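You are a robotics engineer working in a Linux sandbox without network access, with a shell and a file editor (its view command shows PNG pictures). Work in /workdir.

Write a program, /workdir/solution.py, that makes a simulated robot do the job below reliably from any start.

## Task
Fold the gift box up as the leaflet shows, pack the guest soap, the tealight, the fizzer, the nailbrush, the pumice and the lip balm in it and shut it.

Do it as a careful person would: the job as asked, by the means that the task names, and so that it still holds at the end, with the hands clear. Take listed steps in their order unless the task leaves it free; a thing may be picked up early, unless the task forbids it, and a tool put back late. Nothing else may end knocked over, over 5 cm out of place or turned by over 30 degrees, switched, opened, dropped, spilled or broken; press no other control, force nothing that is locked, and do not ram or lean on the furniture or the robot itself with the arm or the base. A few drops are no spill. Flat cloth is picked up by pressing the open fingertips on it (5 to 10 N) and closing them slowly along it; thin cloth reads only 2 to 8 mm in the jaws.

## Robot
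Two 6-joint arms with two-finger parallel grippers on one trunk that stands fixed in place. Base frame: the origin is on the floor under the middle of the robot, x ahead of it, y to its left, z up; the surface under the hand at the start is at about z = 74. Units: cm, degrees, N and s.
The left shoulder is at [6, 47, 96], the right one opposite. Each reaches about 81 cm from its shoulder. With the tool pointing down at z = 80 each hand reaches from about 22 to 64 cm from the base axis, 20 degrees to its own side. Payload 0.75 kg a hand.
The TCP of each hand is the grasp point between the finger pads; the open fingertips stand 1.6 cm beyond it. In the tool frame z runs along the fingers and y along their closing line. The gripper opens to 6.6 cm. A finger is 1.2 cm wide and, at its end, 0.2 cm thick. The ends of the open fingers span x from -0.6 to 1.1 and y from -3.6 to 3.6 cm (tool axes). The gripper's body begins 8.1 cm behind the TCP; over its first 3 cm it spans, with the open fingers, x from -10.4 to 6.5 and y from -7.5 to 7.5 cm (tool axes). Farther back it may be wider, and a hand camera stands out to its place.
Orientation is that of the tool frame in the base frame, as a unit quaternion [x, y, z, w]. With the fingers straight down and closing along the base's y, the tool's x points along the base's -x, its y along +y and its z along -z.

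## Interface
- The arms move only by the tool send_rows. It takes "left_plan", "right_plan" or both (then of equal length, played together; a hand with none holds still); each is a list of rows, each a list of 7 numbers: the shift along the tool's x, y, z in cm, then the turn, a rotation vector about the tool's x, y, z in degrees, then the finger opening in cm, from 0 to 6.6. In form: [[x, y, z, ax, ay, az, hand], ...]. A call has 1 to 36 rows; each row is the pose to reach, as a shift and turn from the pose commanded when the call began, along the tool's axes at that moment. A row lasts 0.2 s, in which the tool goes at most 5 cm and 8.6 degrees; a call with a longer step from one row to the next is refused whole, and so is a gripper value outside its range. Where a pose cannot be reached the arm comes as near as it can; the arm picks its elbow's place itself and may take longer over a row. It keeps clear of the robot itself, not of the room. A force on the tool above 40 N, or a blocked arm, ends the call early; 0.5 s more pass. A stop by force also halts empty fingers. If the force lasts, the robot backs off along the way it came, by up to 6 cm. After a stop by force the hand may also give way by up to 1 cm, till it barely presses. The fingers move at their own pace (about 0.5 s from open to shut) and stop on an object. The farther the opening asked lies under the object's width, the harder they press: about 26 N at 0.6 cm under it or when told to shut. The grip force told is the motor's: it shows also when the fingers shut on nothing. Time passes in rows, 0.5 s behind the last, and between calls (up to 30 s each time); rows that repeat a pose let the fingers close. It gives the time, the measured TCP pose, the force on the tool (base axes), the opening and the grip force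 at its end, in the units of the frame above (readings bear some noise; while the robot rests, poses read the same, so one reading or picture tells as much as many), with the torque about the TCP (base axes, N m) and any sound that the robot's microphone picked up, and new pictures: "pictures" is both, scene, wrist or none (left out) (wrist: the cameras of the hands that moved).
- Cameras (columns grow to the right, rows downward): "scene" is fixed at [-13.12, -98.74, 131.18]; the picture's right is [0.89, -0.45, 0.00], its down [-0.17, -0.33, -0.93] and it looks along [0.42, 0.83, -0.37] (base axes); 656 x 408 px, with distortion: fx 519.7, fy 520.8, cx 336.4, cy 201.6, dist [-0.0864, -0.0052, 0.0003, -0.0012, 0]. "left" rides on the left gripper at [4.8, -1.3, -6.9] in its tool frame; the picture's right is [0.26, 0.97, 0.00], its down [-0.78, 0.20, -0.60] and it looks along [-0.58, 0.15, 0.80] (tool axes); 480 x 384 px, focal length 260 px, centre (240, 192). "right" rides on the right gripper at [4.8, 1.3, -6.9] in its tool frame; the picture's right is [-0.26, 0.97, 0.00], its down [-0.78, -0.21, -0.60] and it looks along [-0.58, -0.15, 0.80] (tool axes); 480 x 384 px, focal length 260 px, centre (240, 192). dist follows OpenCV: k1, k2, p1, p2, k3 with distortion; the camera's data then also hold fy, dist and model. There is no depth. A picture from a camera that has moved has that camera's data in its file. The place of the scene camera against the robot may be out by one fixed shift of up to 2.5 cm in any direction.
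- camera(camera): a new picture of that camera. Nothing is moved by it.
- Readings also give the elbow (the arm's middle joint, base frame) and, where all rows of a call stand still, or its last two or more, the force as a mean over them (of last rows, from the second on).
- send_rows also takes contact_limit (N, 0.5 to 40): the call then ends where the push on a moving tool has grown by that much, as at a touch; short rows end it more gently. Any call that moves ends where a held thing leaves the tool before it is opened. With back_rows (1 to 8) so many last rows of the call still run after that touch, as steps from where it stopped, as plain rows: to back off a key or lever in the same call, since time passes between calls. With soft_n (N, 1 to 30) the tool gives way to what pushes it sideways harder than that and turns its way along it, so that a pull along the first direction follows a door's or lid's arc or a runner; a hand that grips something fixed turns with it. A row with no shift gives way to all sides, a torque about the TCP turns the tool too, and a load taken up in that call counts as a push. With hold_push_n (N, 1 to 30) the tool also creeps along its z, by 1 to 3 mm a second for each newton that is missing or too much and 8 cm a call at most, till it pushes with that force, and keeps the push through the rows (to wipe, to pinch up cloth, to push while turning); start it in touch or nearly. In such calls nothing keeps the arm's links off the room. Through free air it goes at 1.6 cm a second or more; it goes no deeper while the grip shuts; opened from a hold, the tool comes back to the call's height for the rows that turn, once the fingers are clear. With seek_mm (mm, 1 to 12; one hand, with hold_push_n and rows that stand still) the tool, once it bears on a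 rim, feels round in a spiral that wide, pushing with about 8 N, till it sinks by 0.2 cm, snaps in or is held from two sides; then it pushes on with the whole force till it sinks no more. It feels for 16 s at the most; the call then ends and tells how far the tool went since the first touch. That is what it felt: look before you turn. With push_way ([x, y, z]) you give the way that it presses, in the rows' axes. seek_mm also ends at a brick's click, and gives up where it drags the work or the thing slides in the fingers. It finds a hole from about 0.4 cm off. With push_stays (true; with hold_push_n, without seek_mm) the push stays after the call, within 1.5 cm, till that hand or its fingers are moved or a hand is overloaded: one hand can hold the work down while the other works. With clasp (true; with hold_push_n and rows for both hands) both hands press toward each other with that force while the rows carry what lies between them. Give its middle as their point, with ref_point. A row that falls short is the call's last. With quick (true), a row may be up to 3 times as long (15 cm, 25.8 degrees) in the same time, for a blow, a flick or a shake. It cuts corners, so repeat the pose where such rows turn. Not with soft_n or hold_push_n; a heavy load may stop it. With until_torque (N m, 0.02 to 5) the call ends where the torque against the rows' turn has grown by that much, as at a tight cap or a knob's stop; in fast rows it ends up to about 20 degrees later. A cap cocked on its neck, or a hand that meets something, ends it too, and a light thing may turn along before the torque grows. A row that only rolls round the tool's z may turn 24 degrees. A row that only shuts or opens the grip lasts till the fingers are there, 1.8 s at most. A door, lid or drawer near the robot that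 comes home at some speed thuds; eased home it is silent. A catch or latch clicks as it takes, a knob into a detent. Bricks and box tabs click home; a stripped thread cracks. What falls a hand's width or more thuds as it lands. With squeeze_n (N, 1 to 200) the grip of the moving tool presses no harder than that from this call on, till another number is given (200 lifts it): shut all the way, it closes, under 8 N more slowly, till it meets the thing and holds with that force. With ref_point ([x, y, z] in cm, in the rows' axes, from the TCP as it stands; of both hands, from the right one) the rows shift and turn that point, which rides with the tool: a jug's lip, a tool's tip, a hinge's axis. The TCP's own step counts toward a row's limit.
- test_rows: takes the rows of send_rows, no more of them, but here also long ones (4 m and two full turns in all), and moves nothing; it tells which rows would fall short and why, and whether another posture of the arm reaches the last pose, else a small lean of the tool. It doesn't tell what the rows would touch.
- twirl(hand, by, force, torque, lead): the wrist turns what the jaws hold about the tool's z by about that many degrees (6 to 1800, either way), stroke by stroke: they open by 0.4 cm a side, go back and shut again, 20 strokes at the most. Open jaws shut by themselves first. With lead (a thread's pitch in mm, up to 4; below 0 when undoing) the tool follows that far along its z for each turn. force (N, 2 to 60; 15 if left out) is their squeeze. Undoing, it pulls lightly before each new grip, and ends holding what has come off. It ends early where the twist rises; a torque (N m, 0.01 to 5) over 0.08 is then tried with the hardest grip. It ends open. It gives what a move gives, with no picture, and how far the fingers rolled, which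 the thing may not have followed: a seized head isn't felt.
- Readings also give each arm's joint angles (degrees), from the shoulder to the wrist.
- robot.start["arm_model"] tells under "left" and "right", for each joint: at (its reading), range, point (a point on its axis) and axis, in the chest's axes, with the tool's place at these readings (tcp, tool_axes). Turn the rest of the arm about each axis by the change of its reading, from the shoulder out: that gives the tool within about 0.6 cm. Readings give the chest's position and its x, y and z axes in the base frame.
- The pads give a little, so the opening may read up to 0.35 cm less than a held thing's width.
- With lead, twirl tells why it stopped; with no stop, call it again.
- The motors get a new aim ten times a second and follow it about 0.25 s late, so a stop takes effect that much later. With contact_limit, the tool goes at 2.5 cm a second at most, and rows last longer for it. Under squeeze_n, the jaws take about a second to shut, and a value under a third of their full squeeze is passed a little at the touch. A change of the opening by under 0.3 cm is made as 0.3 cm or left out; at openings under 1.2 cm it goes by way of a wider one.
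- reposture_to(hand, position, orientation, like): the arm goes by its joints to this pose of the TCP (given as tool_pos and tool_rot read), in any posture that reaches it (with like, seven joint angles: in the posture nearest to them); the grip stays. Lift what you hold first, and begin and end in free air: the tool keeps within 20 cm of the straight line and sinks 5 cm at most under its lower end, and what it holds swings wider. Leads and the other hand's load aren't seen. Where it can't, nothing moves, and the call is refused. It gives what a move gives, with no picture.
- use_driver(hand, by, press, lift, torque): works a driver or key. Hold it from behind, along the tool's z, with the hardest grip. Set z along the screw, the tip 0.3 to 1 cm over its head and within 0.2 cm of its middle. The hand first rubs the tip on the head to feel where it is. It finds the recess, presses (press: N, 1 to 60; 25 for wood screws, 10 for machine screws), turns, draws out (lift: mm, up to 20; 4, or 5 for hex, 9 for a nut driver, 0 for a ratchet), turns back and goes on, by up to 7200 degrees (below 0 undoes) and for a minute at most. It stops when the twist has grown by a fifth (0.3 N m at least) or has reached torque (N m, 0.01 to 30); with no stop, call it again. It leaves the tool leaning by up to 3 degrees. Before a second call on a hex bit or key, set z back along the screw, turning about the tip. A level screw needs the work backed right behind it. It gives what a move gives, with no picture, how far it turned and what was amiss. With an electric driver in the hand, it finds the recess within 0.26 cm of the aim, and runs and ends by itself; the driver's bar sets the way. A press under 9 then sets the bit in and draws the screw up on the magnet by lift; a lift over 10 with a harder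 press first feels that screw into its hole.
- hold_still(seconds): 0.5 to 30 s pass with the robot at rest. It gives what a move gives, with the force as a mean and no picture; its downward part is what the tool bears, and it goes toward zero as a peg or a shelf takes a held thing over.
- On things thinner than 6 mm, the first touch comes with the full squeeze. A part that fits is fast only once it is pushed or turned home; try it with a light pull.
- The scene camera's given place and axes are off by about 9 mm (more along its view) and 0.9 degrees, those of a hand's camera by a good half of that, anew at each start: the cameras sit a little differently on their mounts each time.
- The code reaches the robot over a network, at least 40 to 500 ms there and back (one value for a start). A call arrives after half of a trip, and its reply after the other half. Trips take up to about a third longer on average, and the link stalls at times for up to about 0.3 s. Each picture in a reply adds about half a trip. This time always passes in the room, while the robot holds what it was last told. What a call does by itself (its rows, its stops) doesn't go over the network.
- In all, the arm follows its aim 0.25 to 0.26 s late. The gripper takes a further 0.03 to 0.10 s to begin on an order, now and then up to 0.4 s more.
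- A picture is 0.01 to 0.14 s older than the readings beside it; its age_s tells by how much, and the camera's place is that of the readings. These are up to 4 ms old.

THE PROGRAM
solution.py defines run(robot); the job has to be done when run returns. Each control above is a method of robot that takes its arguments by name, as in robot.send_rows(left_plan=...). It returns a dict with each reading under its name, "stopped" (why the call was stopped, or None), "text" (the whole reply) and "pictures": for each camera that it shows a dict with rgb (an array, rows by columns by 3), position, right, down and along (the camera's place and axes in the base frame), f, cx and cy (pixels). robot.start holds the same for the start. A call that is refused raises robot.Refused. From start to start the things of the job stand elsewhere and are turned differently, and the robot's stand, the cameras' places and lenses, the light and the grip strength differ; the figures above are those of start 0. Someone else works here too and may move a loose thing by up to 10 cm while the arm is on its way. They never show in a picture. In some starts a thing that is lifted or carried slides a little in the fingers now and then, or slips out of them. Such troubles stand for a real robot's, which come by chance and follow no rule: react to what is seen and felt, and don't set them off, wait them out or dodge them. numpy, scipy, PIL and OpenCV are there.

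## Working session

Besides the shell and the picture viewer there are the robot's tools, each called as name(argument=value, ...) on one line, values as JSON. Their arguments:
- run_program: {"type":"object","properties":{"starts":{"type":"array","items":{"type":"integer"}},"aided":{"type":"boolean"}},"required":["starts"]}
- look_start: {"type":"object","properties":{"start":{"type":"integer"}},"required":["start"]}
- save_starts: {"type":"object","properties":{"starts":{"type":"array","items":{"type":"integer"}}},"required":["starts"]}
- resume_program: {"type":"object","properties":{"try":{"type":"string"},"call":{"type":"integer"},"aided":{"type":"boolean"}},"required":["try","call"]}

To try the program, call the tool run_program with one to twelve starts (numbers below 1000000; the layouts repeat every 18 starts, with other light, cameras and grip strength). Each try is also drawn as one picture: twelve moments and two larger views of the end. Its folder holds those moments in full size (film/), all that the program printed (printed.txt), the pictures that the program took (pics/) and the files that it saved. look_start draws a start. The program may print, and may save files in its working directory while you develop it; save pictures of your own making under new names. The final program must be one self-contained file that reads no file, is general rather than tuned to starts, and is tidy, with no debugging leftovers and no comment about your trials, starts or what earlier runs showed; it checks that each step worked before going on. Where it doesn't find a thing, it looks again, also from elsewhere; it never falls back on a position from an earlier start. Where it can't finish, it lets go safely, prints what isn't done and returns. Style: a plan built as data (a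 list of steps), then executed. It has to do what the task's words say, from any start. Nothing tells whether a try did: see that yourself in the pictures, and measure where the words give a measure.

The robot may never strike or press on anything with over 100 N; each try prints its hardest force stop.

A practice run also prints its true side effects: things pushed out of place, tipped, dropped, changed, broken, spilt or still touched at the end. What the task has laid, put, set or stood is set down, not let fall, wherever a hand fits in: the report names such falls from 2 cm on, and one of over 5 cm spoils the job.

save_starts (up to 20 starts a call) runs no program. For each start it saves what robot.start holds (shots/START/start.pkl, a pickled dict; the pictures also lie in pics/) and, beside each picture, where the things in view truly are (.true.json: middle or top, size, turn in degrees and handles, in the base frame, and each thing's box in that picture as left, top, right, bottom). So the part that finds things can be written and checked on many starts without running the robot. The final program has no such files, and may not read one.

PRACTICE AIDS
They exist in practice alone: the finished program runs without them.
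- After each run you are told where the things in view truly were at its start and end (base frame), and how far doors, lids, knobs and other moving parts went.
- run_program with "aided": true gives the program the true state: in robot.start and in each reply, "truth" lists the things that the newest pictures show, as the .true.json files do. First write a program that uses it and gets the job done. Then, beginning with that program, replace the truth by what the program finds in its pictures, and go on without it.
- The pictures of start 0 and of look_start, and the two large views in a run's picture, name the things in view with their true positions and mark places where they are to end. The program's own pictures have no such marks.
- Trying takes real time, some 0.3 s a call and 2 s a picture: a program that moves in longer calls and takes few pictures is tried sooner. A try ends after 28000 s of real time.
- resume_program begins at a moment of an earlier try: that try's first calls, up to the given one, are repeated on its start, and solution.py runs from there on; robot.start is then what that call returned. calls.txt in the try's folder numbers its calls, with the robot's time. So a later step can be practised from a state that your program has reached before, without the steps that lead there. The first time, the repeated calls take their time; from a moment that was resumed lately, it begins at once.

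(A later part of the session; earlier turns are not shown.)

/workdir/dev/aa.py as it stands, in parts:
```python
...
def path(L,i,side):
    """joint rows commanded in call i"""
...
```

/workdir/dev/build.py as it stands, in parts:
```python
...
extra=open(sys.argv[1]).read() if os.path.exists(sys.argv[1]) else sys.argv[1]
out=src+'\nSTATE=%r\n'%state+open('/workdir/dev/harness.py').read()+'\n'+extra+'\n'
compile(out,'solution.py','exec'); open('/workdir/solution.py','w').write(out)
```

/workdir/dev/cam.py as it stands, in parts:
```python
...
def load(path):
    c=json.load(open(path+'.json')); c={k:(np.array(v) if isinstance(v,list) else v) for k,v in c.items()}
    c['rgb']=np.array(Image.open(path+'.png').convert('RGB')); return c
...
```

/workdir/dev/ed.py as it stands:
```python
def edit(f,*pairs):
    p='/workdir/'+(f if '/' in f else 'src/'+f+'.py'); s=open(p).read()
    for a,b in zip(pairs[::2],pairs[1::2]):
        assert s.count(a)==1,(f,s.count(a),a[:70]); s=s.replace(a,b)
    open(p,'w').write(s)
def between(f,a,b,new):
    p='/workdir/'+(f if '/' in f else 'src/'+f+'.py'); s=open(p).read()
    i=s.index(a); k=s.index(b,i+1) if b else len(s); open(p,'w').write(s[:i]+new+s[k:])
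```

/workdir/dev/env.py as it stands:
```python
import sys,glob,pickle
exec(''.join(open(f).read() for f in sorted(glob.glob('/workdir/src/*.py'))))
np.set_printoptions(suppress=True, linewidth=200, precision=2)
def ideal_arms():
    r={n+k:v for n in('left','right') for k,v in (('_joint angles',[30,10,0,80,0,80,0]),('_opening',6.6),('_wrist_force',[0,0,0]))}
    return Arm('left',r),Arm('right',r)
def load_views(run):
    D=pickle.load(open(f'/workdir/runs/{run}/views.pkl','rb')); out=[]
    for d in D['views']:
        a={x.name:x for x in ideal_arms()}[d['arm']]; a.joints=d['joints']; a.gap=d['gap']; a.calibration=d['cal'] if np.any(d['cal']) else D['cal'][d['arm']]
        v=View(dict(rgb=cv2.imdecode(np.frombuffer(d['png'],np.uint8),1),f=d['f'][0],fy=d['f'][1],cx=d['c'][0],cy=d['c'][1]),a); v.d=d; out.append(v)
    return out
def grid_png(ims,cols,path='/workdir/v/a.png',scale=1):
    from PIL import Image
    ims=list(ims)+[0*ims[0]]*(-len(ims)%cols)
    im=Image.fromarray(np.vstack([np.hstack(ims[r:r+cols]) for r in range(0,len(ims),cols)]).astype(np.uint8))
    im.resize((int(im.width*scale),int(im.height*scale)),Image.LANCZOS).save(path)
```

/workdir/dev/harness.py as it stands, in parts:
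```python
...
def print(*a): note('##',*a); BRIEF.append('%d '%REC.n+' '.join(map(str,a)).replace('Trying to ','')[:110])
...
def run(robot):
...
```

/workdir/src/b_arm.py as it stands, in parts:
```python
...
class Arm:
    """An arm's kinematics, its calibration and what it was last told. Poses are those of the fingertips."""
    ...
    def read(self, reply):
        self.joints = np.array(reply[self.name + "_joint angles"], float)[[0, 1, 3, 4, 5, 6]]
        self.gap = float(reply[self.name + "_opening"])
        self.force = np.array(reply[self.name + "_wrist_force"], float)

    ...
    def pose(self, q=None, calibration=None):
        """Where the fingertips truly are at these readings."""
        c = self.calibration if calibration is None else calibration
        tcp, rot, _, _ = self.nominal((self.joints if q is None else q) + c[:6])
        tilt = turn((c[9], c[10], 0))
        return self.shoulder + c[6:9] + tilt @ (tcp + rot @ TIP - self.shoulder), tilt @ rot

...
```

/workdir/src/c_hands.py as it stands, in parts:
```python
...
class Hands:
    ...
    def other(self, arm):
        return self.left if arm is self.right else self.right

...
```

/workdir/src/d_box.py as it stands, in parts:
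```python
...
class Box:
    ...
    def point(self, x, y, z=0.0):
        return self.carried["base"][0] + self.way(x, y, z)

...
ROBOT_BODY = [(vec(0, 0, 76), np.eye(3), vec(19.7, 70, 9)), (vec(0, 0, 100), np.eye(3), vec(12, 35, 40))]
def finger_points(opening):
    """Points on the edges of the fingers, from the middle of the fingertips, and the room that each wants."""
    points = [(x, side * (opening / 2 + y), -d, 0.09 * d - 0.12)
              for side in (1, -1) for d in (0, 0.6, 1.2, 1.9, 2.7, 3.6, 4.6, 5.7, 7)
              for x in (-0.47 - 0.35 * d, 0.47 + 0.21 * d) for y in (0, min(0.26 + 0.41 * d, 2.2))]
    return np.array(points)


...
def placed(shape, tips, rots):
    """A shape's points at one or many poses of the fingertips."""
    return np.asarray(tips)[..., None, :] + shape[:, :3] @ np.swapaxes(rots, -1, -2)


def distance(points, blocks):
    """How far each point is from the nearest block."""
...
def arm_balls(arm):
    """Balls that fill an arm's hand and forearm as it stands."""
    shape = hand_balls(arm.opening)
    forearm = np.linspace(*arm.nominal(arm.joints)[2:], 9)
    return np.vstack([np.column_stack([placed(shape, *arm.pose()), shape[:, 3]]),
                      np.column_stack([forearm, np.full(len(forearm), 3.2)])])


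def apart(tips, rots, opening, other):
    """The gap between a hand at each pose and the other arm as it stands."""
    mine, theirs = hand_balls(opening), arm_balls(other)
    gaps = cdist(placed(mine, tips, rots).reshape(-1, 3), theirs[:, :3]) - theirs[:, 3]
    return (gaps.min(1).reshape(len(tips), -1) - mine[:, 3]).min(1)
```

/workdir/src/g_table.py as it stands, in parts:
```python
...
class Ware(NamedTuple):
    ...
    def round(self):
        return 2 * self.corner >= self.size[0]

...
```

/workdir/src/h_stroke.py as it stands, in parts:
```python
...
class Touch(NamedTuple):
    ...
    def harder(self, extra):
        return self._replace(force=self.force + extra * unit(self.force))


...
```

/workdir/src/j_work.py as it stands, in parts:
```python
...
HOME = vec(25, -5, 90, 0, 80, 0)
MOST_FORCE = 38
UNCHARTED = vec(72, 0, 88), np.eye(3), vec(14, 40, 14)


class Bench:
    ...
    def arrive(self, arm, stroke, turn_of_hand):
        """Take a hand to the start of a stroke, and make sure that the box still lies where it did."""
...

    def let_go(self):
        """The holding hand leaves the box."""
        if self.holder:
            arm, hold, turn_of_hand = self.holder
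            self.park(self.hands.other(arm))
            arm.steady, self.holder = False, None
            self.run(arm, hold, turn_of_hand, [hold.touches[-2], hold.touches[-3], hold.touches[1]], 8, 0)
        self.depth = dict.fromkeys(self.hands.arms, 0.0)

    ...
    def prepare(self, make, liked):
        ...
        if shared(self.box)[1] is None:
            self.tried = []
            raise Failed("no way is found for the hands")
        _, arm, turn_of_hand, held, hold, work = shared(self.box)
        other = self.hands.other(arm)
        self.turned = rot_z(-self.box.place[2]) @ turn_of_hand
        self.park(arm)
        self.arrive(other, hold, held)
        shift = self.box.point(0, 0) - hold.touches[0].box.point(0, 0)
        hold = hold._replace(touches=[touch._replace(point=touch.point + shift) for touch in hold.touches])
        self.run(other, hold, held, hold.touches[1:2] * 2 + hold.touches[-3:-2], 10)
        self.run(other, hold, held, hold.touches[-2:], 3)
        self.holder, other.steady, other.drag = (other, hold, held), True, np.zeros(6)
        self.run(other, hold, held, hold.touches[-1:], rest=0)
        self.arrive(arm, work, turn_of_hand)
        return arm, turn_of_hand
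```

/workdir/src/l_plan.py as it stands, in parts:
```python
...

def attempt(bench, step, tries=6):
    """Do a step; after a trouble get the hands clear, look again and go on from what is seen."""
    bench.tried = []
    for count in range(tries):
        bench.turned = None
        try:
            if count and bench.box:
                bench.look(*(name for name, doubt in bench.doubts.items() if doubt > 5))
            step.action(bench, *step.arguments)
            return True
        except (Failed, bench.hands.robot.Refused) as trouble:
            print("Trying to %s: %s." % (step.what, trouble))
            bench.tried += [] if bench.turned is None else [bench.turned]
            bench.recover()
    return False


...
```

```bash
cd /workdir && python - <<'E'
exec(open('/workdir/dev/env.py').read())
import pickle
L={e['n']:e for e in pickle.load(open('runs/067_start87/log.pkl','rb'))}
e=L[335]; print(e['reply']['text'][850:]); print(e.keys())
A={}
for s in ('left','right'):
    a=Arm(s,e['reply']); a.calibration=e['arms'][s]['cal']; a.opening=a.gap; A[s]=a
r,l=A['right'],A['left']
tip,rot=r.pose(); print(tip,rot.round(2))
B=arm_balls(r); print(B.round(1))
print('body',(distance(B[:,:3],ROBOT_BODY)-B[:,3]).round(1))
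print('table',(B[:,2]-B[:,3]-74).round(1))
print('apart',apart(tip[None],rot[None],6.6,l))
print(placed(finger_points(6.6),tip,rot)[:,2].min())
for t in e['reply'].get('truth',[]): print(t)
E
grep -n "edge" runs/067_start87/log.txt | head -3 | cut -c1-300; awk '$1>=336 && $1<=372' runs/067_start87/log.txt | cut -c1-200
```

```text
right hand): the force on the tool passed its limit at 43 N (the readings are from after the stop); the commanded pose is now the measured one
dict_keys(['n', 'call', 'kw', 'reply', 'pics', 'arms'])
[ 29.82 -11.04  75.15] [[-0.07  1.    0.05]
 [ 0.75  0.02  0.66]
 [ 0.65  0.09 -0.75]]
[[ 33.5 -11.7  76.2   0.8]
 [ 26.  -11.8  75.5   0.8]
 [ 33.8 -13.1  77.6   1.4]
 [ 25.6 -13.3  76.9   1.4]
 [ 34.  -14.8  79.4   2. ]
 [ 25.1 -15.   78.6   2. ]
 [ 34.  -16.6  81.2   2.2]
 [ 24.8 -16.8  80.4   2.2]
 [ 23.7 -18.8  82.8   2.3]
 [ 26.5 -18.8  83.1   2.3]
 [ 29.3 -18.7  83.3   2.3]
 [ 32.  -18.6  83.6   2.3]
 [ 34.8 -18.6  83.8   2.3]
 [ 29.9 -24.6  77.9   3. ]
 [ 29.5 -22.6  81.6   2.5]
 [ 29.  -13.8  85.    2.6]
 [ 29.1 -20.6  86.1   3.7]
 [ 28.9 -22.9  88.7   3.5]
 [ 28.7 -25.2  91.4   3.5]
 [ 20.8 -33.  118.8   3.2]
 [ 21.8 -32.  115.3   3.2]
 [ 22.8 -31.1 111.8   3.2]
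 [ 23.8 -30.1 108.3   3.2]
 [ 24.8 -29.2 104.8   3.2]
 [ 25.8 -28.2 101.3   3.2]
 [ 26.8 -27.3  97.8   3.2]
 [ 27.8 -26.3  94.3   3.2]
 [ 28.8 -25.4  90.9   3.2]]
body [13.   5.5 12.7  4.5 12.3  3.4 12.1  2.9  1.7  4.5  7.3 10.  12.8  7.2  7.3  6.7  5.7  6.4  7.5  5.6  6.6  7.6  8.6  9.6 10.6 11.5  9.2  7.7]
table [ 1.4  0.7  2.2  1.5  3.4  2.6  5.   4.2  6.5  6.8  7.   7.3  7.5  0.9  5.1  8.4  8.4 11.2 13.9 41.6 38.1 34.6 31.1 27.6 24.1 20.6 17.1 13.7]
apart [7.96]
74.52795182312636
1:19 49 charted [ 39.89   0.19 154.61] off [ 0.19 -0.31 -0.39] edge 23.000000000000007 leaflet [81.24 14.2  83.36] {'tea': [34.4, 36.7, 0.0], 'fiz': [48.7, 35.9, 0.0], 'gue': [37.9, 29.5, 150.0], 'lip': [61.2, -40.2, 0.0], 'pum': [47.8, -30.7, 52.5], 'nai': [35.0, -38.7, 67.5]}
342 820 glance l* #84 [np.float64(0.69)]  err [ 0.1  0.2 -0.3] |  BAD WT 89/80 IW 89/99 LFE 84/90
342 820 shift [ 40.4   7.4 180.3] -> [ 40.   12.5 200. ]
343 844 glance l #85 [np.float64(0.88)]  err [ 0.1 -0.1 -0.3] |  BAD WT 89/80 IW 89/99
350 855 glance l* #86 [np.float64(0.9)]  err [ 0.1 -0.   0. ] |  BAD WT 89/80 IW 89/99
351 859 glance l #87 [np.float64(1.0)]  err [ 0.4  0.1 -0.3] | 
355 868 glance r #88 [np.float64(0.66)]  err [ 0.4 -0.2 -0.7] | 
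355 868 prepared right q [ 52.  34.  88.   4.  51. -62.] hold [41. 56. 75. 46. 30.  6.]
356 871    miss [0.17 0.04 0.27] F [-1. -0. 17.]
357 873    miss [0.15 0.22 0.01] F [-2. -1. 17.]
358 876    miss [-0.12  0.79  0.01] F [17.  5. -2.]
359 880    miss [-1.7   1.29  0.87] F [ 1.  1. -6.]
360 883 glance r #89 [np.float64(0.76)] RW=-0~6 err [ 0.5 -0.2 -1. ] | 
361 886    miss [0.44 0.16 0.  ] F [ 7.  3. 13.]
362 888    miss [-0.1   0.93  0.01] F [13.  1. -3.]
363 893    miss [ 0.03  1.02 -0.29] F [12.  2. -7.]
365 898 glance r* #90 [np.float64(0.8)] RW=7~2 err [ 0.5 -0.1  0. ] | RLW=9
367 902    miss [ 0.27 -0.01  0.01] F [ 8.  3. 17.]
368 905    miss [0.03 0.86 0.01] F [18.  3. -2.]
369 909    miss [-0.64  0.87  0.5 ] F [ 8. -0. -5.]
371 914 glance r* #91 [np.float64(0.8)] RW=23~2 err [ 0.5 -0.2 -0.5] | RLW=24
```

```bash
cd /workdir && python - <<'E'
import sys; sys.path.insert(0,'dev')
from ed import edit
edit('l_plan','def attempt(bench, step, tries=6):','def attempt(bench, step, tries=9):')
edit('/workdir/dev/harness.py','TRIES=6','TRIES=9')
edit('j_work','''        shift = self.box.point(0, 0) - hold.touches[0].box.point(0, 0)
        hold = hold._replace(touches=[touch._replace(point=touch.point + shift) for touch in hold.touches])
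        self.run(other, hold, held, hold.touches[1:2] * 2 + hold.touches[-3:-2], 10)
        self.run(other, hold, held, hold.touches[-2:], 3)
        self.holder, other.steady, other.drag = (other, hold, held), True, np.zeros(6)
        self.run(other, hold, held, hold.touches[-1:], rest=0)
        self.arrive(arm, work, turn_of_hand)
''','''        self.put_hold(other, hold, held)
        self.arrive(arm, work, turn_of_hand)
''',
'''    def let_go(self):
''','''    def put_hold(self, arm, hold, turn_of_hand):
        """Press on the box where it now lies, as hard as the hold asks or as the force reading leaves room for."""
        shift = self.box.point(0, 0) - hold.touches[0].box.point(0, 0)
        *touches, press = (touch._replace(point=touch.point + shift) for touch in hold.touches)
        self.run(arm, hold, turn_of_hand, touches[1:2] * 2 + touches[-2:-1], 10)
        self.run(arm, hold, turn_of_hand, [touches[-1], press.harder(-8)], 3)
        press = press.harder(np.clip((MOST_HOLD - np.linalg.norm(arm.force)) / 1.25, 3, 8) - 8)
        self.run(arm, hold, turn_of_hand, [press], 3)
        self.holder = arm, hold._replace(touches=[*touches, press]), turn_of_hand
        arm.steady, arm.drag = True, np.zeros(6)
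        self.run(arm, hold, turn_of_hand, [press], rest=0)

    def let_go(self):
''','MOST_FORCE = 38\n','MOST_FORCE = 38\nMOST_HOLD = 35\n')
E
sed -n 1,130p dev/harness.py | grep -n "prepare\|holder" ; cat dev/dry.py | head -60
```

```text
72:_prep=Bench.prepare
73:def prepare(b,make,liked):
74:    arm,T=_prep(b,make,liked); note('prepared',arm.name,'q',arm.aim.round(),'hold',b.holder[0].aim.round()); return arm,T
75:Bench.prepare=prepare
88:    h=b.holder and (b.hands.arms.index(b.holder[0]),[(t.point,t.force) for t in b.holder[1].touches],tuple(b.holder[1][1:]),b.holder[2])
89:    st=dict(n=REC.n,arms=[dict(a.__dict__) for a in b.hands.arms],place=b.box.place,angles=b.box.angles,holder=h,depth=list(b.depth.values()),off=OFF.copy(),index=index,first=FIRST,
90:        rest={k:v for k,v in b.__dict__.items() if k not in('hands','box','holder','depth')})
101:        if st['holder']:
102:            i,t,rest,held=st['holder']; b.holder=hands.arms[i],Stroke([Touch(p,b.box,f) for p,f in t],*rest),held
# dry run of the plan on an ideal robot with the true layouts; perception is replaced by expectation
import os
os.environ['OMP_NUM_THREADS']=os.environ['OPENBLAS_NUM_THREADS']='1'
exec(open('/workdir/dev/env.py').read())
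import io,contextlib,traceback,time
from multiprocessing import Pool
LAY=pickle.load(open('/workdir/dev/layouts.pkl','rb')); TAB=pickle.load(open('/workdir/dev/tables.pkl','rb'))
class Fake:
    class Refused(Exception): pass
    def __init__(s): s.hands=None; s.rows=0; s.pics=0; s.start=s.reply(); s.item=0
    def reply(s,**k):
        r={'stopped':None,'text':'heard: click, click','time':s.rows*0.2,'pictures':{}}
        for i,n in enumerate(('left','right')):
            a=s.hands.arms[i] if s.hands else None
            r[n+'_joint angles']=np.insert(a.aim if a else vec(30,10,80,0,80,0),2,0); r[n+'_opening']=max(a.opening,s.item) if a else 6.6; r[n+'_wrist_force']=[0,0,0]
        return r
    def send_rows(s,**k):
        s.rows+=len(k.get('left_plan') or k['right_plan'])+4
        return s.reply()
    def __getattr__(s,k): return s.reply
CW=carry_ware
def one(k):
    t0=time.time(); f=Fake(); hands=Hands(f); f.hands=hands; b=Bench(hands); T=LAY[k]; g=T['gift box']; out=[]
    b.box=Box((*g['centre'][:2],g['yaw'])); b.edge,lf=TAB[k]; ax=lf[1]@rot_y(30); b.leaflet=((lf[0]-10*lf[1][:,0])*(1,1,0)+74*UP+ax@(9,0,16),ax,vec(9.3,21.6,17))
    b.wares={n:vec(*T[n]['centre'][:2],0 if WARES[n].round else T[n]['yaw']) if n in T else vec(50,-42,10) for n in WARES}
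    def view(arm): f.pics+=1
    hands.view=view
    def glance(arm,search=False):
        f.pics+=1; a=b.box.angles; new={}
        for n,d in b.doubts.items():
            if d>0 and a[n]>60: new[n]=70 if n=='flap' and a[n]<80 else max(a[n],96) if 'wing' in n else max(a[n],89)
            if d>0 and 0<a[n]<12 and n not in('lid',): new[n]=12 if n!='front wall' else 8
            if n=='flap' and d>50: new[n]=70
        if b.doubts['wall top']>50: new|=rolled(89,179)
        if b.doubts['back wall']>20: new['back wall']=a['back wall']
        b.box=b.box.bent(new); b.doubts={n:min(d,2.0) for n,d in b.doubts.items()}; return True
    b.glance=glance
    b.miss=lambda *a:np.zeros(3)
    globals()['sight_ware']=lambda *a:True; globals()['covered']=lambda *a:1
    cw=CW
    def carry(bench,h):
        f.item=h.width
        if not h.boxed: out.append('fetch%s %.2f'%(h.skew,share_haul(bench,bench.box,h)[0]))
        return cw(bench,h)
    globals()['carry_ware']=carry
    sh=b.shift
    def shift(p): out.append('->(%.0f,%.0f,%.0f)'%(p[0],p[1],p[2]%360)); sh(p)
    b.shift=shift
    st=b.settle
    def settle(w,l): st(w,l); out.append('%.2f'%w(b.box))
    b.settle=settle
    buf=io.StringIO()
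    try:
        with contextlib.redirect_stdout(buf):
            for s in make_plan(b.box):
                n=s.arguments[0]; out.append('|'+(''.join(w[0] for w in n.split()) if isinstance(n,str) else s.what.split()[0]))
                f.item=WARES[n].size[1] if s.action is pack else 0
                if n=='guest soap' and not os.environ.get('ALL'): out[:]=[]
                if not attempt(b,s,1):
                    out.append('FAIL '+buf.getvalue().strip().split(': ',1)[-1][-70:]); buf.truncate(0); buf.seek(0)Traceback (most recent call last):
  File "<stdin>", line 4, in <module>
  File "/workdir/dev/ed.py", line 2, in edit
    p='/workdir/'+(f if '/' in f else 'src/'+f+'.py'); s=open(p).read()
                                                         ~~~~^^^
FileNotFoundError: [Errno 2] No such file or directory: '/workdir//workdir/dev/harness.py'
```

```bash
cd /workdir && grep -n "tries=" src/l_plan.py && python - <<'E'
import sys; sys.path.insert(0,'dev')
from ed import edit
edit('dev/harness.py','TRIES=6','TRIES=9')
edit('j_work','''        shift = self.box.point(0, 0) - hold.touches[0].box.point(0, 0)
        hold = hold._replace(touches=[touch._replace(point=touch.point + shift) for touch in hold.touches])
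        self.run(other, hold, held, hold.touches[1:2] * 2 + hold.touches[-3:-2], 10)
        self.run(other, hold, held, hold.touches[-2:], 3)
        self.holder, other.steady, other.drag = (other, hold, held), True, np.zeros(6)
        self.run(other, hold, held, hold.touches[-1:], rest=0)
        self.arrive(arm, work, turn_of_hand)
''','''        self.put_hold(other, hold, held)
        self.arrive(arm, work, turn_of_hand)
''',
'''    def let_go(self):
''','''    def put_hold(self, arm, hold, turn_of_hand):
        """Press on the box where it now lies, as hard as the hold asks or as the force reading leaves room for."""
        shift = self.box.point(0, 0) - hold.touches[0].box.point(0, 0)
        *touches, press = (touch._replace(point=touch.point + shift) for touch in hold.touches)
        self.run(arm, hold, turn_of_hand, touches[1:2] * 2 + touches[-2:-1], 10)
        self.run(arm, hold, turn_of_hand, [touches[-1], press.harder(-8)], 3)
        press = press.harder(np.clip((MOST_HOLD - np.linalg.norm(arm.force)) / 1.25, 3, 8) - 8)
        self.run(arm, hold, turn_of_hand, [press], 3)
        self.holder = arm, hold._replace(touches=[*touches, press]), turn_of_hand
        arm.steady, arm.drag = True, np.zeros(6)
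        self.run(arm, hold, turn_of_hand, [press], rest=0)

    def let_go(self):
''','MOST_FORCE = 38\n','MOST_FORCE = 38\nMOST_HOLD = 35\n')
E
cat src/*.py > solution.py && python -m py_compile solution.py && (timeout 560 python dev/dry.py 2>&1 | cut -c1-200 | tail -22)
```

```text
36:def attempt(bench, step, tries=9):
0 (42,11,179) e26 0.32|t 0.97|f 0.70|n 0.64|p fetch-15 0.75 0.62|lb 0.41|shut 0.77  T881 P82 cpu31
1 (50,-15,14) e25 0.54|t 0.73|f ->(38,0,0) 0.59|n 0.63|p 0.31|lb 0.68|shut 0.84  T894 P83 cpu28
2 (44,-5,172) e25 0.62|t 0.97|f 0.71|n 0.61|p 0.52|lb ->(37,-8,180) 0.72|shut 0.93  T863 P81 cpu32
3 (43,5,164) e27 0.27|t 0.97|f 0.70|n 0.70|p 0.62|lb 0.59|shut 0.83  T879 P83 cpu23
4 (49,-5,186) e36 fetch-30 0.90 0.27|t fetch0 0.48 0.97|f 0.70|n 0.61|p 0.62|lb 0.37|shut 0.64  T939 P87 cpu28
5 (36,1,194) e22 0.27|t 0.97|f 0.70|n 0.64|p 0.62|lb 0.59|shut 0.83  T879 P83 cpu21
6 (44,-3,159) e22 0.27|t 0.97|f 0.70|n 0.68|p 0.62|lb 0.51|shut 0.83  T844 P79 cpu21
7 (43,-10,191) e23 0.62|t 0.95|f 0.71|n ->(37,-8,180) 0.70|p 0.62|lb ->(37,-5,180) 0.46|shut 0.97  T905 P85 cpu17
8 (38,6,166) e23 fetch-15 0.86 0.27|t 0.97|f 0.70|n 0.70|p 0.62|lb 0.59|shut 0.83  T893 P84 cpu28
9 (44,-4,3) e23 fetch-30 0.77 0.62|t 0.27|f 0.67|n 0.61|p 0.31|lb 0.65|shut 0.83  T895 P82 cpu24
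10 (34,-1,200) e25 0.62|t 0.97|f 0.71|n ->(37,-8,180) 0.70|p 0.62|lb 0.72|shut 0.93  T885 P83 cpu20
11 (41,-0,206) e25 0.27|t 0.97|f 0.70|n 0.70|p 0.62|lb 0.59|shut 0.83  T833 P79 cpu17
12 (44,1,27) e22 0.47|t 0.93|f 0.67|n 0.61|p 0.31|lb 0.65|shut 0.83  T842 P79 cpu16
13 (48,3,160) e30 0.27|t 0.97|f 0.70|n 0.61|p fetch0 0.47 0.62|lb 0.58|shut 0.83  T898 P82 cpu22
14 (46,9,164) e31 0.62|t 0.95|f 0.71|n ->(38,-5,180) 0.70|p fetch-30 0.27 0.62|lb 0.72|shut 0.91  T903 P84 cpu26
15 (40,0,155) e22 0.27|t 0.97|f 0.70|n 0.70|p 0.62|lb 0.59|shut 0.83  T836 P79 cpu17
16 (42,-7,215) e26 0.37|t 0.97|f 0.71|n ->(37,-8,180) 0.70|p 0.57|lb 0.72|shut 0.93  T855 P79 cpu26
17 (41,0,38) e23 0.56|t 0.73|f ->(37,8,0) 0.71|n ->(37,-8,0) 0.70|p 0.62|lb 0.68|shut 0.66  T867 P81 cpu17
```

```bash
cd /workdir && cp solution.py final_068.py && cp -r src src_068 && grep -c "truth\|pickle\|open(" solution.py; awk 'length>130' solution.py | wc -l
```

```text
0
2
```

run_program(starts=[98,99,100,101,102,103,104,105,106,107,108,109])

```text
start 98: the program ran to its end; ended at 1038 s after 450 calls; force stops 0; side effects: none; picture: runs/068_start98/film.png
truly, at the start (base frame, cm): gift box middle [37.6, 5.9, 74.1], turned 166.0 degrees; guest soap middle [27.7, 30.7, 74.9], turned 89.0 degrees; gift box inside top [37.5, 5.7, 74.3], turned 166.0 degrees; tealight middle [36.4, 30.5, 74.8], turned -51.0 degrees; fizzer middle [48.4, 28.8, 74.9], turned 172.0 degrees; nailbrush middle [30.0, -31.1, 74.9], turned -46.0 degrees; pumice middle [45.1, -37.0, 74.9], turned 58.0 degrees; lip balm middle [53.5, -43.9, 74.9], turned 80.0 degrees; gift box wall top middle [40.6, 18.0, 74.1], turned to -0.0 degrees (shut 90.0, open 0.0); gift box inner wall middle [41.2,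 20.6, 74.1], turned to 0.0 degrees (shut 90.0, open 0.0); gift box front wall middle [39.9, 15.4, 74.1], turned to -0.0 degrees (shut 90.0, open 0.0); gift box right front ear middle [28.8, 18.3, 74.1], turned to -0.0 degrees (shut 90.0, open 0.0); gift box right side middle [26.4, 8.6, 74.1], turned to 0.0 degrees (shut 90.0, open 0.0); gift box left front ear middle [51.1, 12.8, 74.1], turned to -0.0 degrees (shut 90.0, open 0.0); gift box left side middle [48.8, 3.1, 74.1], turned to 0.0 degrees (shut 90.0, open 0.0); gift box back wall middle [35.3, -3.6, 74.1], turned to -0.0 degrees (shut 90.0, open 0.0)
truly, at the end (base frame, cm): gift box middle [37.9, -4.6, 74.1], turned -177.0 degrees; guest soap middle [42.5, -7.2, 75.2], turned 94.0 degrees; gift box inside top [37.9, -4.7, 74.3], turned -177.0 degrees; tealight middle [36.7, -1.7, 75.1], turned -168.0 degrees; fizzer middle [32.4, -2.2, 75.2], turned 143.0 degrees; nailbrush middle [38.0, -7.4, 75.2], turned 92.0 degrees; pumice middle [33.4, -7.8, 75.2], turned 93.0 degrees; lip balm middle [41.7, -1.4, 75.2], turned -83.0 degrees; gift box back wall middle [38.3, -12.0, 76.5], turned to 87.8 degrees (shut 90.0, open 0.0); gift box left back ear middle [44.8, -11.3, 76.5], turned to 89.4 degrees (shut 90.0, open 0.0); gift box right back ear middle [31.8, -12.0, 76.5], turned to 89.4 degrees (shut 90.0, open 0.0); gift box lid middle [37.9, -5.2, 78.5], turned to 95.0 degrees (shut 90.0, open 0.0); gift box wall top middle [37.5, 2.5, 78.9], turned to 81.1 degrees (shut 90.0, open 0.0); gift box left lid wing middle [46.6, -4.6, 76.7], turned to 91.5 degrees (shut 90.0, open 0.0); gift box left side middle [47.0, -4.1, 76.5], turned to 89.7 degrees (shut 90.0, open 0.0); gift box right lid wing middle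 [29.2, -5.5, 76.7], turned to 89.5 degrees (shut 90.0, open 0.0)
truly, parts that move: gift box wall top turns from 90 (shut) to 0 (open) degrees: -0 at the start, -1.2 to 98.7 on the way, 81.1 at the end; gift box inner wall turns from 90 (shut) to 0 (open) degrees: 0 at the start, -0.9 to 109.7 on the way, 97.9 at the end; gift box front wall turns from 90 (shut) to 0 (open) degrees: -0 at the start, -0 to 90.6 on the way, 89.5 at the end; gift box right front ear turns from 90 (shut) to 0 (open) degrees: -0 at the start, -78.9 to 167.1 on the way, 89.6 at the end; gift box right side turns from 90 (shut) to 0 (open) degrees: 0 at the start, 0 to 161.2 on the way, 89.7 at the end; gift box left front ear turns from 90 (shut) to 0 (open) degrees: -0 at the start, -78.9 to 169.7 on the way, 89.6 at the end; gift box left side turns from 90 (shut) to 0 (open) degrees: 0 at the start, 0 to 161.2 on the way, 89.7 at the end; gift box back wall turns from 90 (shut) to 0 (open) degrees: -0 at the start, -0.2 to 90.6 on the way, 87.8 at the end
The box is folded, packed and shut.

start 99: the program ran to its end; ended at 1328 s after 511 calls; force stops 1, the hardest at 46 N; side effects: none; picture: runs/068_start99/film.png
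truly, at the start (base frame, cm): gift box middle [44.5, -4.4, 74.1], turned 3.0 degrees; guest soap middle [66.4, 21.2, 74.9], turned 10.0 degrees; gift box inside top [44.5, -4.3, 74.3], turned 3.0 degrees; tealight middle [25.5, 22.1, 74.8], turned 41.0 degrees; fizzer middle [30.2, 35.8, 74.9], turned -24.0 degrees; nailbrush middle [48.6, -41.5, 74.9], turned -21.0 degrees; pumice middle [46.7, -35.0, 74.9], turned 10.0 degrees; lip balm middle [56.9, -35.1, 74.9], turned 30.0 degrees; gift box left back ear middle [32.4, 4.6, 74.1], turned to 0.0 degrees (shut 90.0, open 0.0); gift box left lid wing middle [32.9, 14.3, 74.1], turned to 0.0 degrees (shut 90.0, open 0.0); gift box back wall middle [43.9, 5.3, 74.1], turned to -0.0 degrees (shut 90.0, open 0.0); gift box lid middle [43.4, 14.6, 74.1], turned to 0.0 degrees (shut 90.0, open 0.0); gift box left side middle [33.0, -5.1, 74.1], turned to 0.0 degrees (shut 90.0, open 0.0); gift box inner wall middle [45.3, -19.5, 74.1], turned to 0.0 degrees (shut 90.0, open 0.0); gift box lid flap middle [42.9, 23.4, 74.1], turned to 0.0 degrees (shut 90.0, open 0.0); gift box wall top middle [45.2, -16.9, 74.1], turned to -0.0 degrees (shut 90.0, open 0.0)
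truly, at the end (base frame, cm): gift box inside top [37.0, -7.8, 74.3], turned 0.0 degrees; gift box wall top middle [37.1, -15.1, 78.9], turned to 80.8 degrees (shut 90.0, open 0.0); gift box front wall middle [37.1, -15.4, 76.5], turned to 89.5 degrees (shut 90.0, open 0.0); gift box inner wall middle [37.1, -14.7, 76.6], turned to 98.2 degrees (shut 90.0, open 0.0); gift box lid middle [37.0, -7.3, 78.5], turned to 95.2 degrees (shut 90.0, open 0.0); gift box right side middle [46.1, -7.9, 76.5], turned to 91.0 degrees (shut 90.0, open 0.0); gift box right lid wing middle [45.7, -7.5, 76.7], turned to 89.3 degrees (shut 90.0, open 0.0); gift box left lid wing middle [28.3, -7.6, 76.7], turned to 88.5 degrees (shut 90.0, open 0.0); gift box left side middle [27.9, -8.1, 76.5], turned to 89.7 degrees (shut 90.0, open 0.0)
truly, parts that move: gift box left back ear turns from 90 (shut) to 0 (open) degrees: 0 at the start, -78.8 to 168.9 on the way, 89.6 at the end; gift box left lid wing turns from 90 (shut) to 0 (open) degrees: 0 at the start, 0 to 171.1 on the way, 88.5 at the end; gift box back wall turns from 90 (shut) to 0 (open) degrees: -0 at the start, -0.1 to 90.6 on the way, 87.5 at the end; gift box lid turns from 90 (shut) to 0 (open) degrees: 0 at the start, -1.8 to 95.2 on the way, 95.2 at the end; gift box left side turns from 90 (shut) to 0 (open) degrees: 0 at the start, 0 to 160.9 on the way, 89.7 at the end; gift box inner wall turns from 90 (shut) to 0 (open) degrees: 0 at the start, -0.9 to 109.8 on the way, 98.2 at the end; gift box lid flap turns from 90 (shut) to 0 (open) degrees: 0 at the start, 0 to 125.9 on the way, 84.4 at the end; gift box wall top turns from 90 (shut) to 0 (open) degrees: -0 at the start, -1.3 to 98.6 on the way, 80.8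 at the end
Trying to turn in the left back ear: a hand fell short of its path.
Trying to fold the near wing of the lid: the left wing stays flat.
Trying to pack the tealight: stopped in row 2 (left hand): the force on the tool passed its limit at 46 N (the readings are from after the stop); the commanded pose is now the measured one.
The box is folded, packed and shut.

start 100: the program ran to its end; ended at 1054 s after 423 calls; force stops 0; side effects: none; picture: runs/068_start100/film.png
truly, at the start (base frame, cm): gift box middle [33.7, -1.3, 74.1], turned -160.0 degrees; guest soap middle [29.0, 24.0, 74.9], turned 144.0 degrees; gift box inside top [33.7, -1.5, 74.3], turned -160.0 degrees; tealight middle [40.0, 23.4, 74.8], turned 177.0 degrees; fizzer middle [46.4, 22.3, 74.9], turned -63.0 degrees; nailbrush middle [34.4, -38.4, 74.9], turned -28.0 degrees; pumice middle [53.2, -33.5, 74.9], turned -71.0 degrees; lip balm middle [44.8, -44.4, 74.9], turned -175.0 degrees; gift box front wall middle [30.4, 7.9, 74.1], turned to -0.0 degrees (shut 90.0, open 0.0); gift box wall top middle [29.5, 10.4, 74.1], turned to -0.0 degrees (shut 90.0, open 0.0); gift box left front ear middle [41.1, 11.9, 74.1], turned to -0.0 degrees (shut 90.0, open 0.0); gift box inner wall middle [28.6, 12.9, 74.1], turned to 0.0 degrees (shut 90.0, open 0.0); gift box left side middle [44.5, 2.5, 74.1], turned to 0.0 degrees (shut 90.0, open 0.0); gift box right front ear middle [19.5, 4.2, 74.1], turned to -0.0 degrees (shut 90.0, open 0.0); gift box right side middle [22.8, -5.2, 74.1], turned to 0.0 degrees (shut 90.0, open 0.0); gift box back wall middle [37.0, -10.6, 74.1], turned to -0.0 degrees (shut 90.0, open 0.0)
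truly, at the end (base frame, cm): gift box inside top [37.7, -7.4, 74.3], turned -175.0 degrees; gift box back wall middle [38.4, -14.7, 76.5], turned to 87.5 degrees (shut 90.0, open 0.0); gift box lid middle [37.8, -7.9, 78.5], turned to 95.2 degrees (shut 90.0, open 0.0); gift box right lid wing middle [29.1, -8.4, 76.7], turned to 89.8 degrees (shut 90.0, open 0.0); gift box left side middle [46.9, -6.4, 76.5], turned to 89.7 degrees (shut 90.0, open 0.0); gift box right side middle [28.6, -8.0, 76.5], turned to 89.7 degrees (shut 90.0, open 0.0); gift box wall top middle [37.1, -0.1, 78.9], turned to 83.4 degrees (shut 90.0, open 0.0); gift box lid flap middle [37.2, -1.0, 76.3], turned to 84.4 degrees (shut 90.0, open 0.0); gift box inner wall middle [37.2, -0.5, 76.6], turned to 95.7 degrees (shut 90.0, open 0.0)
truly, parts that move: gift box front wall turns from 90 (shut) to 0 (open) degrees: -0 at the start, -0 to 91 on the way, 89.4 at the end; gift box wall top turns from 90 (shut) to 0 (open) degrees: -0 at the start, -0.3 to 98.7 on the way, 83.4 at the end; gift box left front ear turns from 90 (shut) to 0 (open) degrees: -0 at the start, -78.4 to 172 on the way, 89.6 at the end; gift box inner wall turns from 90 (shut) to 0 (open) degrees: 0 at the start, 0 to 108.3 on the way, 95.7 at the end; gift box left side turns from 90 (shut) to 0 (open) degrees: 0 at the start, 0 to 160.9 on the way, 89.7 at the end; gift box right front ear turns from 90 (shut) to 0 (open) degrees: -0 at the start, -78.9 to 168.5 on the way, 89.6 at the end; gift box right side turns from 90 (shut) to 0 (open) degrees: 0 at the start, 0 to 161.5 on the way, 89.7 at the end; gift box back wall turns from 90 (shut) to 0 (open) degrees: -0 at the start, -0.1 to 90.6 on the way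, 87.5 at the end
The box is folded, packed and shut.

start 101: the program ran to its end; ended at 1214 s after 484 calls; force stops 0; side effects: none; picture: runs/068_start101/film.png
truly, at the start (base frame, cm): gift box middle [40.6, -0.1, 74.1], turned -154.0 degrees; guest soap middle [36.4, 24.0, 74.9], turned 142.0 degrees; gift box inside top [40.6, -0.3, 74.3], turned -154.0 degrees; tealight middle [47.5, 29.8, 74.8], turned 31.0 degrees; fizzer middle [37.1, 36.1, 74.9], turned 37.0 degrees; nailbrush middle [40.8, -44.1, 74.9], turned 126.0 degrees; pumice middle [48.2, -37.9, 74.9], turned 135.0 degrees; lip balm middle [35.6, -31.2, 74.9], turned -57.0 degrees; gift box inner wall middle [34.0, 13.5, 74.1], turned to 0.0 degrees (shut 90.0, open 0.0); gift box wall top middle [35.1, 11.1, 74.1], turned to -0.0 degrees (shut 90.0, open 0.0); gift box front wall middle [36.3, 8.7, 74.1], turned to -0.0 degrees (shut 90.0, open 0.0); gift box right front ear middle [25.8, 3.8, 74.1], turned to -0.0 degrees (shut 90.0, open 0.0); gift box right side middle [30.2, -5.2, 74.1], turned to 0.0 degrees (shut 90.0, open 0.0); gift box right back ear middle [34.5, -13.9, 74.1], turned to 0.0 degrees (shut 90.0, open 0.0); gift box left front ear middle [46.5, 13.9, 74.1], turned to -0.0 degrees (shut 90.0, open 0.0); gift box left side middle [50.9, 4.9, 74.1], turned to 0.0 degrees (shut 90.0, open 0.0)
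truly, at the end (base frame, cm): gift box middle [40.1, 0.9, 74.1], turned -177.0 degrees; guest soap middle [44.7, -1.7, 75.2], turned -85.0 degrees; gift box inside top [40.1, 0.7, 74.3], turned -177.0 degrees; tealight middle [38.8, 3.3, 75.1], turned 127.0 degrees; fizzer middle [34.9, 3.1, 75.2], turned 23.0 degrees; nailbrush middle [40.0, -2.3, 75.2], turned -86.0 degrees; pumice middle [35.3, -2.4, 75.2], turned 94.0 degrees; lip balm middle [44.0, 3.5, 75.2], turned -158.0 degrees; gift box wall top middle [39.7, 8.0, 78.9], turned to 80.2 degrees (shut 90.0, open 0.0); gift box front wall middle [39.7, 8.3, 76.5], turned to 89.5 degrees (shut 90.0, open 0.0); gift box inner wall middle [39.7, 7.6, 76.7], turned to 98.8 degrees (shut 90.0, open 0.0); gift box back wall middle [40.6, -6.6, 76.5], turned to 87.5 degrees (shut 90.0, open 0.0); gift box left back ear middle [47.1, -5.8, 76.5], turned to 89.7 degrees (shut 90.0, open 0.0); gift box lid middle [40.2, 0.2, 78.5], turned to 95.2 degrees (shut 90.0, open 0.0)
truly, parts that move: gift box inner wall turns from 90 (shut) to 0 (open) degrees: 0 at the start, -0.5 to 109.7 on the way, 98.8 at the end; gift box wall top turns from 90 (shut) to 0 (open) degrees: -0 at the start, -0.5 to 98.7 on the way, 80.2 at the end; gift box front wall turns from 90 (shut) to 0 (open) degrees: -0 at the start, -0 to 90.7 on the way, 89.5 at the end; gift box right front ear turns from 90 (shut) to 0 (open) degrees: -0 at the start, -78.9 to 163.1 on the way, 89.6 at the end; gift box right side turns from 90 (shut) to 0 (open) degrees: 0 at the start, 0 to 161.6 on the way, 90.6 at the end; gift box right back ear turns from 90 (shut) to 0 (open) degrees: 0 at the start, -78.9 to 168 on the way, 89.4 at the end; gift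 box left front ear turns from 90 (shut) to 0 (open) degrees: -0 at the start, -77.7 to 170.6 on the way, 89.6 at the end; gift box left side turns from 90 (shut) to 0 (open) degrees: 0 at the start, 0 to 160.7 on the way, 89.7 at the end
Trying to roll the front wall over and lock it: the front wall stays flat.
The box is folded, packed and shut.

start 102: the program ran to its end; ended at 1378 s after 555 calls; force stops 0; side effects: none; picture: runs/068_start102/film.png
truly, at the start (base frame, cm): gift box middle [43.9, 0.7, 74.1], turned 27.0 degrees; guest soap middle [59.8, 27.6, 74.9], turned -12.0 degrees; gift box inside top [43.8, 0.9, 74.3], turned 27.0 degrees; tealight middle [47.8, 32.7, 74.8], turned -120.0 degrees; fizzer middle [40.1, 36.8, 74.9], turned 67.0 degrees; nailbrush middle [47.6, -35.4, 74.9], turned -120.0 degrees; pumice middle [34.0, -40.3, 74.9], turned 164.0 degrees; lip balm middle [36.2, -29.7, 74.9], turned 48.0 degrees; gift box lid middle [35.3, 17.7, 74.1], turned to 0.0 degrees (shut 90.0, open 0.0); gift box left lid wing middle [25.8, 13.2, 74.1], turned to 0.0 degrees (shut 90.0, open 0.0); gift box back wall middle [39.5, 9.4, 74.1], turned to -0.0 degrees (shut 90.0, open 0.0); gift box left back ear middle [29.3, 4.2, 74.1], turned to 0.0 degrees (shut 90.0, open 0.0); gift box lid flap middle [31.4, 25.6, 74.1], turned to 0.0 degrees (shut 90.0, open 0.0); gift box left front ear middle [38.1, -13.4, 74.1], turned to -0.0 degrees (shut 90.0, open 0.0); gift box right lid wing middle [44.6, 22.7, 74.1], turned to 0.0 degrees (shut 90.0, open 0.0); gift box left side middle [33.6, -4.5, 74.1], turned to 0.0 degrees (shut 90.0, open 0.0)
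truly, at the end (base frame, cm): gift box wall top middle [37.0, -15.1, 78.9], turned to 81.4 degrees (shut 90.0, open 0.0); gift box front wall middle [37.0, -15.5, 76.5], turned to 89.5 degrees (shut 90.0, open 0.0); gift box inner wall middle [37.0, -14.8, 76.6], turned to 97.6 degrees (shut 90.0, open 0.0); gift box lid middle [37.0, -7.3, 78.5], turned to 95.2 degrees (shut 90.0, open 0.0); gift box right side middle [46.2, -8.1, 76.5], turned to 89.7 degrees (shut 90.0, open 0.0); gift box left lid wing middle [28.3, -7.5, 76.7], turned to 89.0 degrees (shut 90.0, open 0.0); gift box left side middle [27.9, -8.0, 76.5], turned to 90.9 degrees (shut 90.0, open 0.0)
truly, parts that move: gift box lid turns from 90 (shut) to 0 (open) degrees: 0 at the start, -2.6 to 95.2 on the way, 95.2 at the end; gift box left lid wing turns from 90 (shut) to 0 (open) degrees: 0 at the start, 0 to 172 on the way, 89 at the end; gift box back wall turns from 90 (shut) to 0 (open) degrees: -0 at the start, -0.3 to 90.6 on the way, 87.5 at the end; gift box left back ear turns from 90 (shut) to 0 (open) degrees: 0 at the start, -78.9 to 169.7 on the way, 89.5 at the end; gift box lid flap turns from 90 (shut) to 0 (open) degrees: 0 at the start, 0 to 127.8 on the way, 84.4 at the end; gift box left front ear turns from 90 (shut) to 0 (open) degrees: -0 at the start, -78.9 to 166.9 on the way, 89.6 at the end; gift box right lid wing turns from 90 (shut) to 0 (open) degrees: 0 at the start, 0 to 172 on the way, 89.5 at the end; gift box left side turns from 90 (shut) to 0 (open) degrees: 0 at the start, 0 to 161.6 on the way, 90.9 at the end
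Trying to fold the flap of the lid: the flap stays flat.
Trying to fold the near wing of the lid: the left wing stays flat.
The box is folded, packed and shut.

start 103: the program ran to its end; ended at 1260 s after 464 calls; force stops 0; side effects: none; picture: runs/068_start103/film.png
truly, at the start (base frame, cm): gift box middle [47.9, 3.4, 74.1], turned 160.0 degrees; guest soap middle [40.4, 25.6, 74.9], turned -45.0 degrees; gift box inside top [47.8, 3.2, 74.3], turned 160.0 degrees; tealight middle [42.7, 32.4, 74.8], turned 81.0 degrees; fizzer middle [59.2, 23.1, 74.9], turned 1.0 degrees; nailbrush middle [66.3, -44.6, 74.9], turned 17.0 degrees; pumice middle [68.4, -20.2, 74.9], turned 47.0 degrees; lip balm middle [66.2, -36.1, 74.9], turned 142.0 degrees; gift box right side middle [37.1, 7.3, 74.1], turned to 0.0 degrees (shut 90.0, open 0.0); gift box right back ear middle [33.7, -1.8, 74.1], turned to 0.0 degrees (shut 90.0, open 0.0); gift box right front ear middle [40.5, 16.7, 74.1], turned to -0.0 degrees (shut 90.0, open 0.0); gift box right lid wing middle [31.4, -11.2, 74.1], turned to 0.0 degrees (shut 90.0, open 0.0); gift box back wall middle [44.5, -5.8, 74.1], turned to -0.0 degrees (shut 90.0, open 0.0); gift box front wall middle [51.2, 12.6, 74.1], turned to -0.0 degrees (shut 90.0, open 0.0); gift box wall top middle [52.1, 15.1, 74.1], turned to -0.0 degrees (shut 90.0, open 0.0); gift box lid middle [41.3, -14.5, 74.1], turned to -0.0 degrees (shut 90.0, open 0.0)
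truly, at the end (base frame, cm): gift box middle [40.7, 0.9, 74.1], turned -177.0 degrees; guest soap middle [45.1, -1.6, 75.2], turned 93.0 degrees; gift box inside top [40.7, 0.7, 74.3], turned -177.0 degrees; tealight middle [39.3, 3.2, 75.1], turned 173.0 degrees; fizzer middle [35.1, 3.0, 75.2], turned 153.0 degrees; nailbrush middle [40.4, -1.9, 75.2], turned 93.0 degrees; pumice middle [36.0, -2.1, 75.2], turned -86.0 degrees; lip balm middle [44.3, 4.5, 75.2], turned 174.0 degrees; gift box wall top middle [40.3, 8.0, 78.9], turned to 81.9 degrees (shut 90.0, open 0.0); gift box front wall middle [40.3, 8.3, 76.5], turned to 89.5 degrees (shut 90.0, open 0.0); gift box inner wall middle [40.3, 7.6, 76.6], turned to 97.1 degrees (shut 90.0, open 0.0); gift box back wall middle [41.1, -6.6, 76.5], turned to 87.5 degrees (shut 90.0, open 0.0); gift box right back ear middle [34.7, -6.6, 76.4], turned to 89.5 degrees (shut 90.0, open 0.0); gift box left back ear middle [47.6, -5.8, 76.4], turned to 89.5 degrees (shut 90.0, open 0.0); gift box lid middle [40.7, 0.2, 78.5], turned to 95.2 degrees (shut 90.0, open 0.0)
truly, parts that move: gift box right side turns from 90 (shut) to 0 (open) degrees: 0 at the start, 0 to 161.4 on the way, 91.3 at the end; gift box right back ear turns from 90 (shut) to 0 (open) degrees: 0 at the start, -78.9 to 162.2 on the way, 89.5 at the end; gift box right front ear turns from 90 (shut) to 0 (open) degrees: -0 at the start, -78.9 to 170.7 on the way, 89.6 at the end; gift box right lid wing turns from 90 (shut) to 0 (open) degrees: 0 at the start, 0 to 172 on the way, 89.7 at the end; gift box back wall turns from 90 (shut) to 0 (open) degrees: -0 at the start, -0.3 to 90.6 on the way, 87.5 at the end; gift box front wall turns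 from 90 (shut) to 0 (open) degrees: -0 at the start, -0 to 90.7 on the way, 89.5 at the end; gift box wall top turns from 90 (shut) to 0 (open) degrees: -0 at the start, -1.6 to 98.6 on the way, 81.9 at the end; gift box lid turns from 90 (shut) to 0 (open) degrees: -0 at the start, -4.1 to 95.2 on the way, 95.2 at the end
Trying to fold the near wing of the lid: the right wing stays flat.
The box is folded, packed and shut.

start 104: the program ran to its end; ended at 1057 s after 454 calls; force stops 0; side effects: none; picture: runs/068_start104/film.png
truly, at the start (base frame, cm): gift box middle [45.6, 9.4, 74.1], turned 164.0 degrees; guest soap middle [55.0, 50.1, 74.9], turned -63.0 degrees; gift box inside top [45.5, 9.2, 74.3], turned 164.0 degrees; tealight middle [59.1, 28.1, 74.8], turned 160.0 degrees; fizzer middle [45.0, 35.1, 74.9], turned -40.0 degrees; nailbrush middle [53.5, -43.7, 74.9], turned 31.0 degrees; pumice middle [74.4, -30.0, 74.9], turned -125.0 degrees; lip balm middle [37.3, -35.9, 74.9], turned 52.0 degrees; gift box right front ear middle [37.3, 22.1, 74.1], turned to -0.0 degrees (shut 90.0, open 0.0); gift box right side middle [34.5, 12.6, 74.1], turned to 0.0 degrees (shut 90.0, open 0.0); gift box front wall middle [48.3, 18.7, 74.1], turned to -0.0 degrees (shut 90.0, open 0.0); gift box wall top middle [49.0, 21.3, 74.1], turned to -0.0 degrees (shut 90.0, open 0.0); gift box inner wall middle [49.8, 23.9, 74.1], turned to 0.0 degrees (shut 90.0, open 0.0); gift box right back ear middle [31.8, 3.2, 74.1], turned to 0.0 degrees (shut 90.0, open 0.0); gift box lid flap middle [37.8, -17.4, 74.1], turned to 0.0 degrees (shut 90.0, open 0.0); gift box right lid wing middle [30.1, -6.3, 74.1], turned to 0.0 degrees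 (shut 90.0, open 0.0)
truly, at the end (base frame, cm): gift box middle [37.7, -6.9, 74.1], turned -177.0 degrees; guest soap middle [42.3, -9.7, 75.2], turned 94.0 degrees; gift box inside top [37.7, -7.1, 74.3], turned -177.0 degrees; tealight middle [36.8, -4.1, 75.1], turned -77.0 degrees; fizzer middle [32.0, -4.3, 75.2], turned -83.0 degrees; nailbrush middle [37.7, -10.1, 75.2], turned -87.0 degrees; pumice middle [32.9, -10.2, 75.2], turned 94.0 degrees; lip balm middle [41.8, -3.6, 75.2], turned 101.0 degrees; gift box back wall middle [38.2, -14.4, 76.5], turned to 87.5 degrees (shut 90.0, open 0.0); gift box left back ear middle [44.6, -13.6, 76.5], turned to 89.4 degrees (shut 90.0, open 0.0); gift box right back ear middle [31.7, -14.4, 76.5], turned to 89.4 degrees (shut 90.0, open 0.0); gift box lid middle [37.8, -7.6, 78.5], turned to 95.2 degrees (shut 90.0, open 0.0); gift box left lid wing middle [46.5, -6.9, 76.7], turned to 88.6 degrees (shut 90.0, open 0.0); gift box left side middle [46.8, -6.4, 76.5], turned to 90.4 degrees (shut 90.0, open 0.0); gift box right lid wing middle [29.0, -7.9, 76.7], turned to 88.5 degrees (shut 90.0, open 0.0); gift box right side middle [28.6, -7.5, 76.5], turned to 90.3 degrees (shut 90.0, open 0.0)
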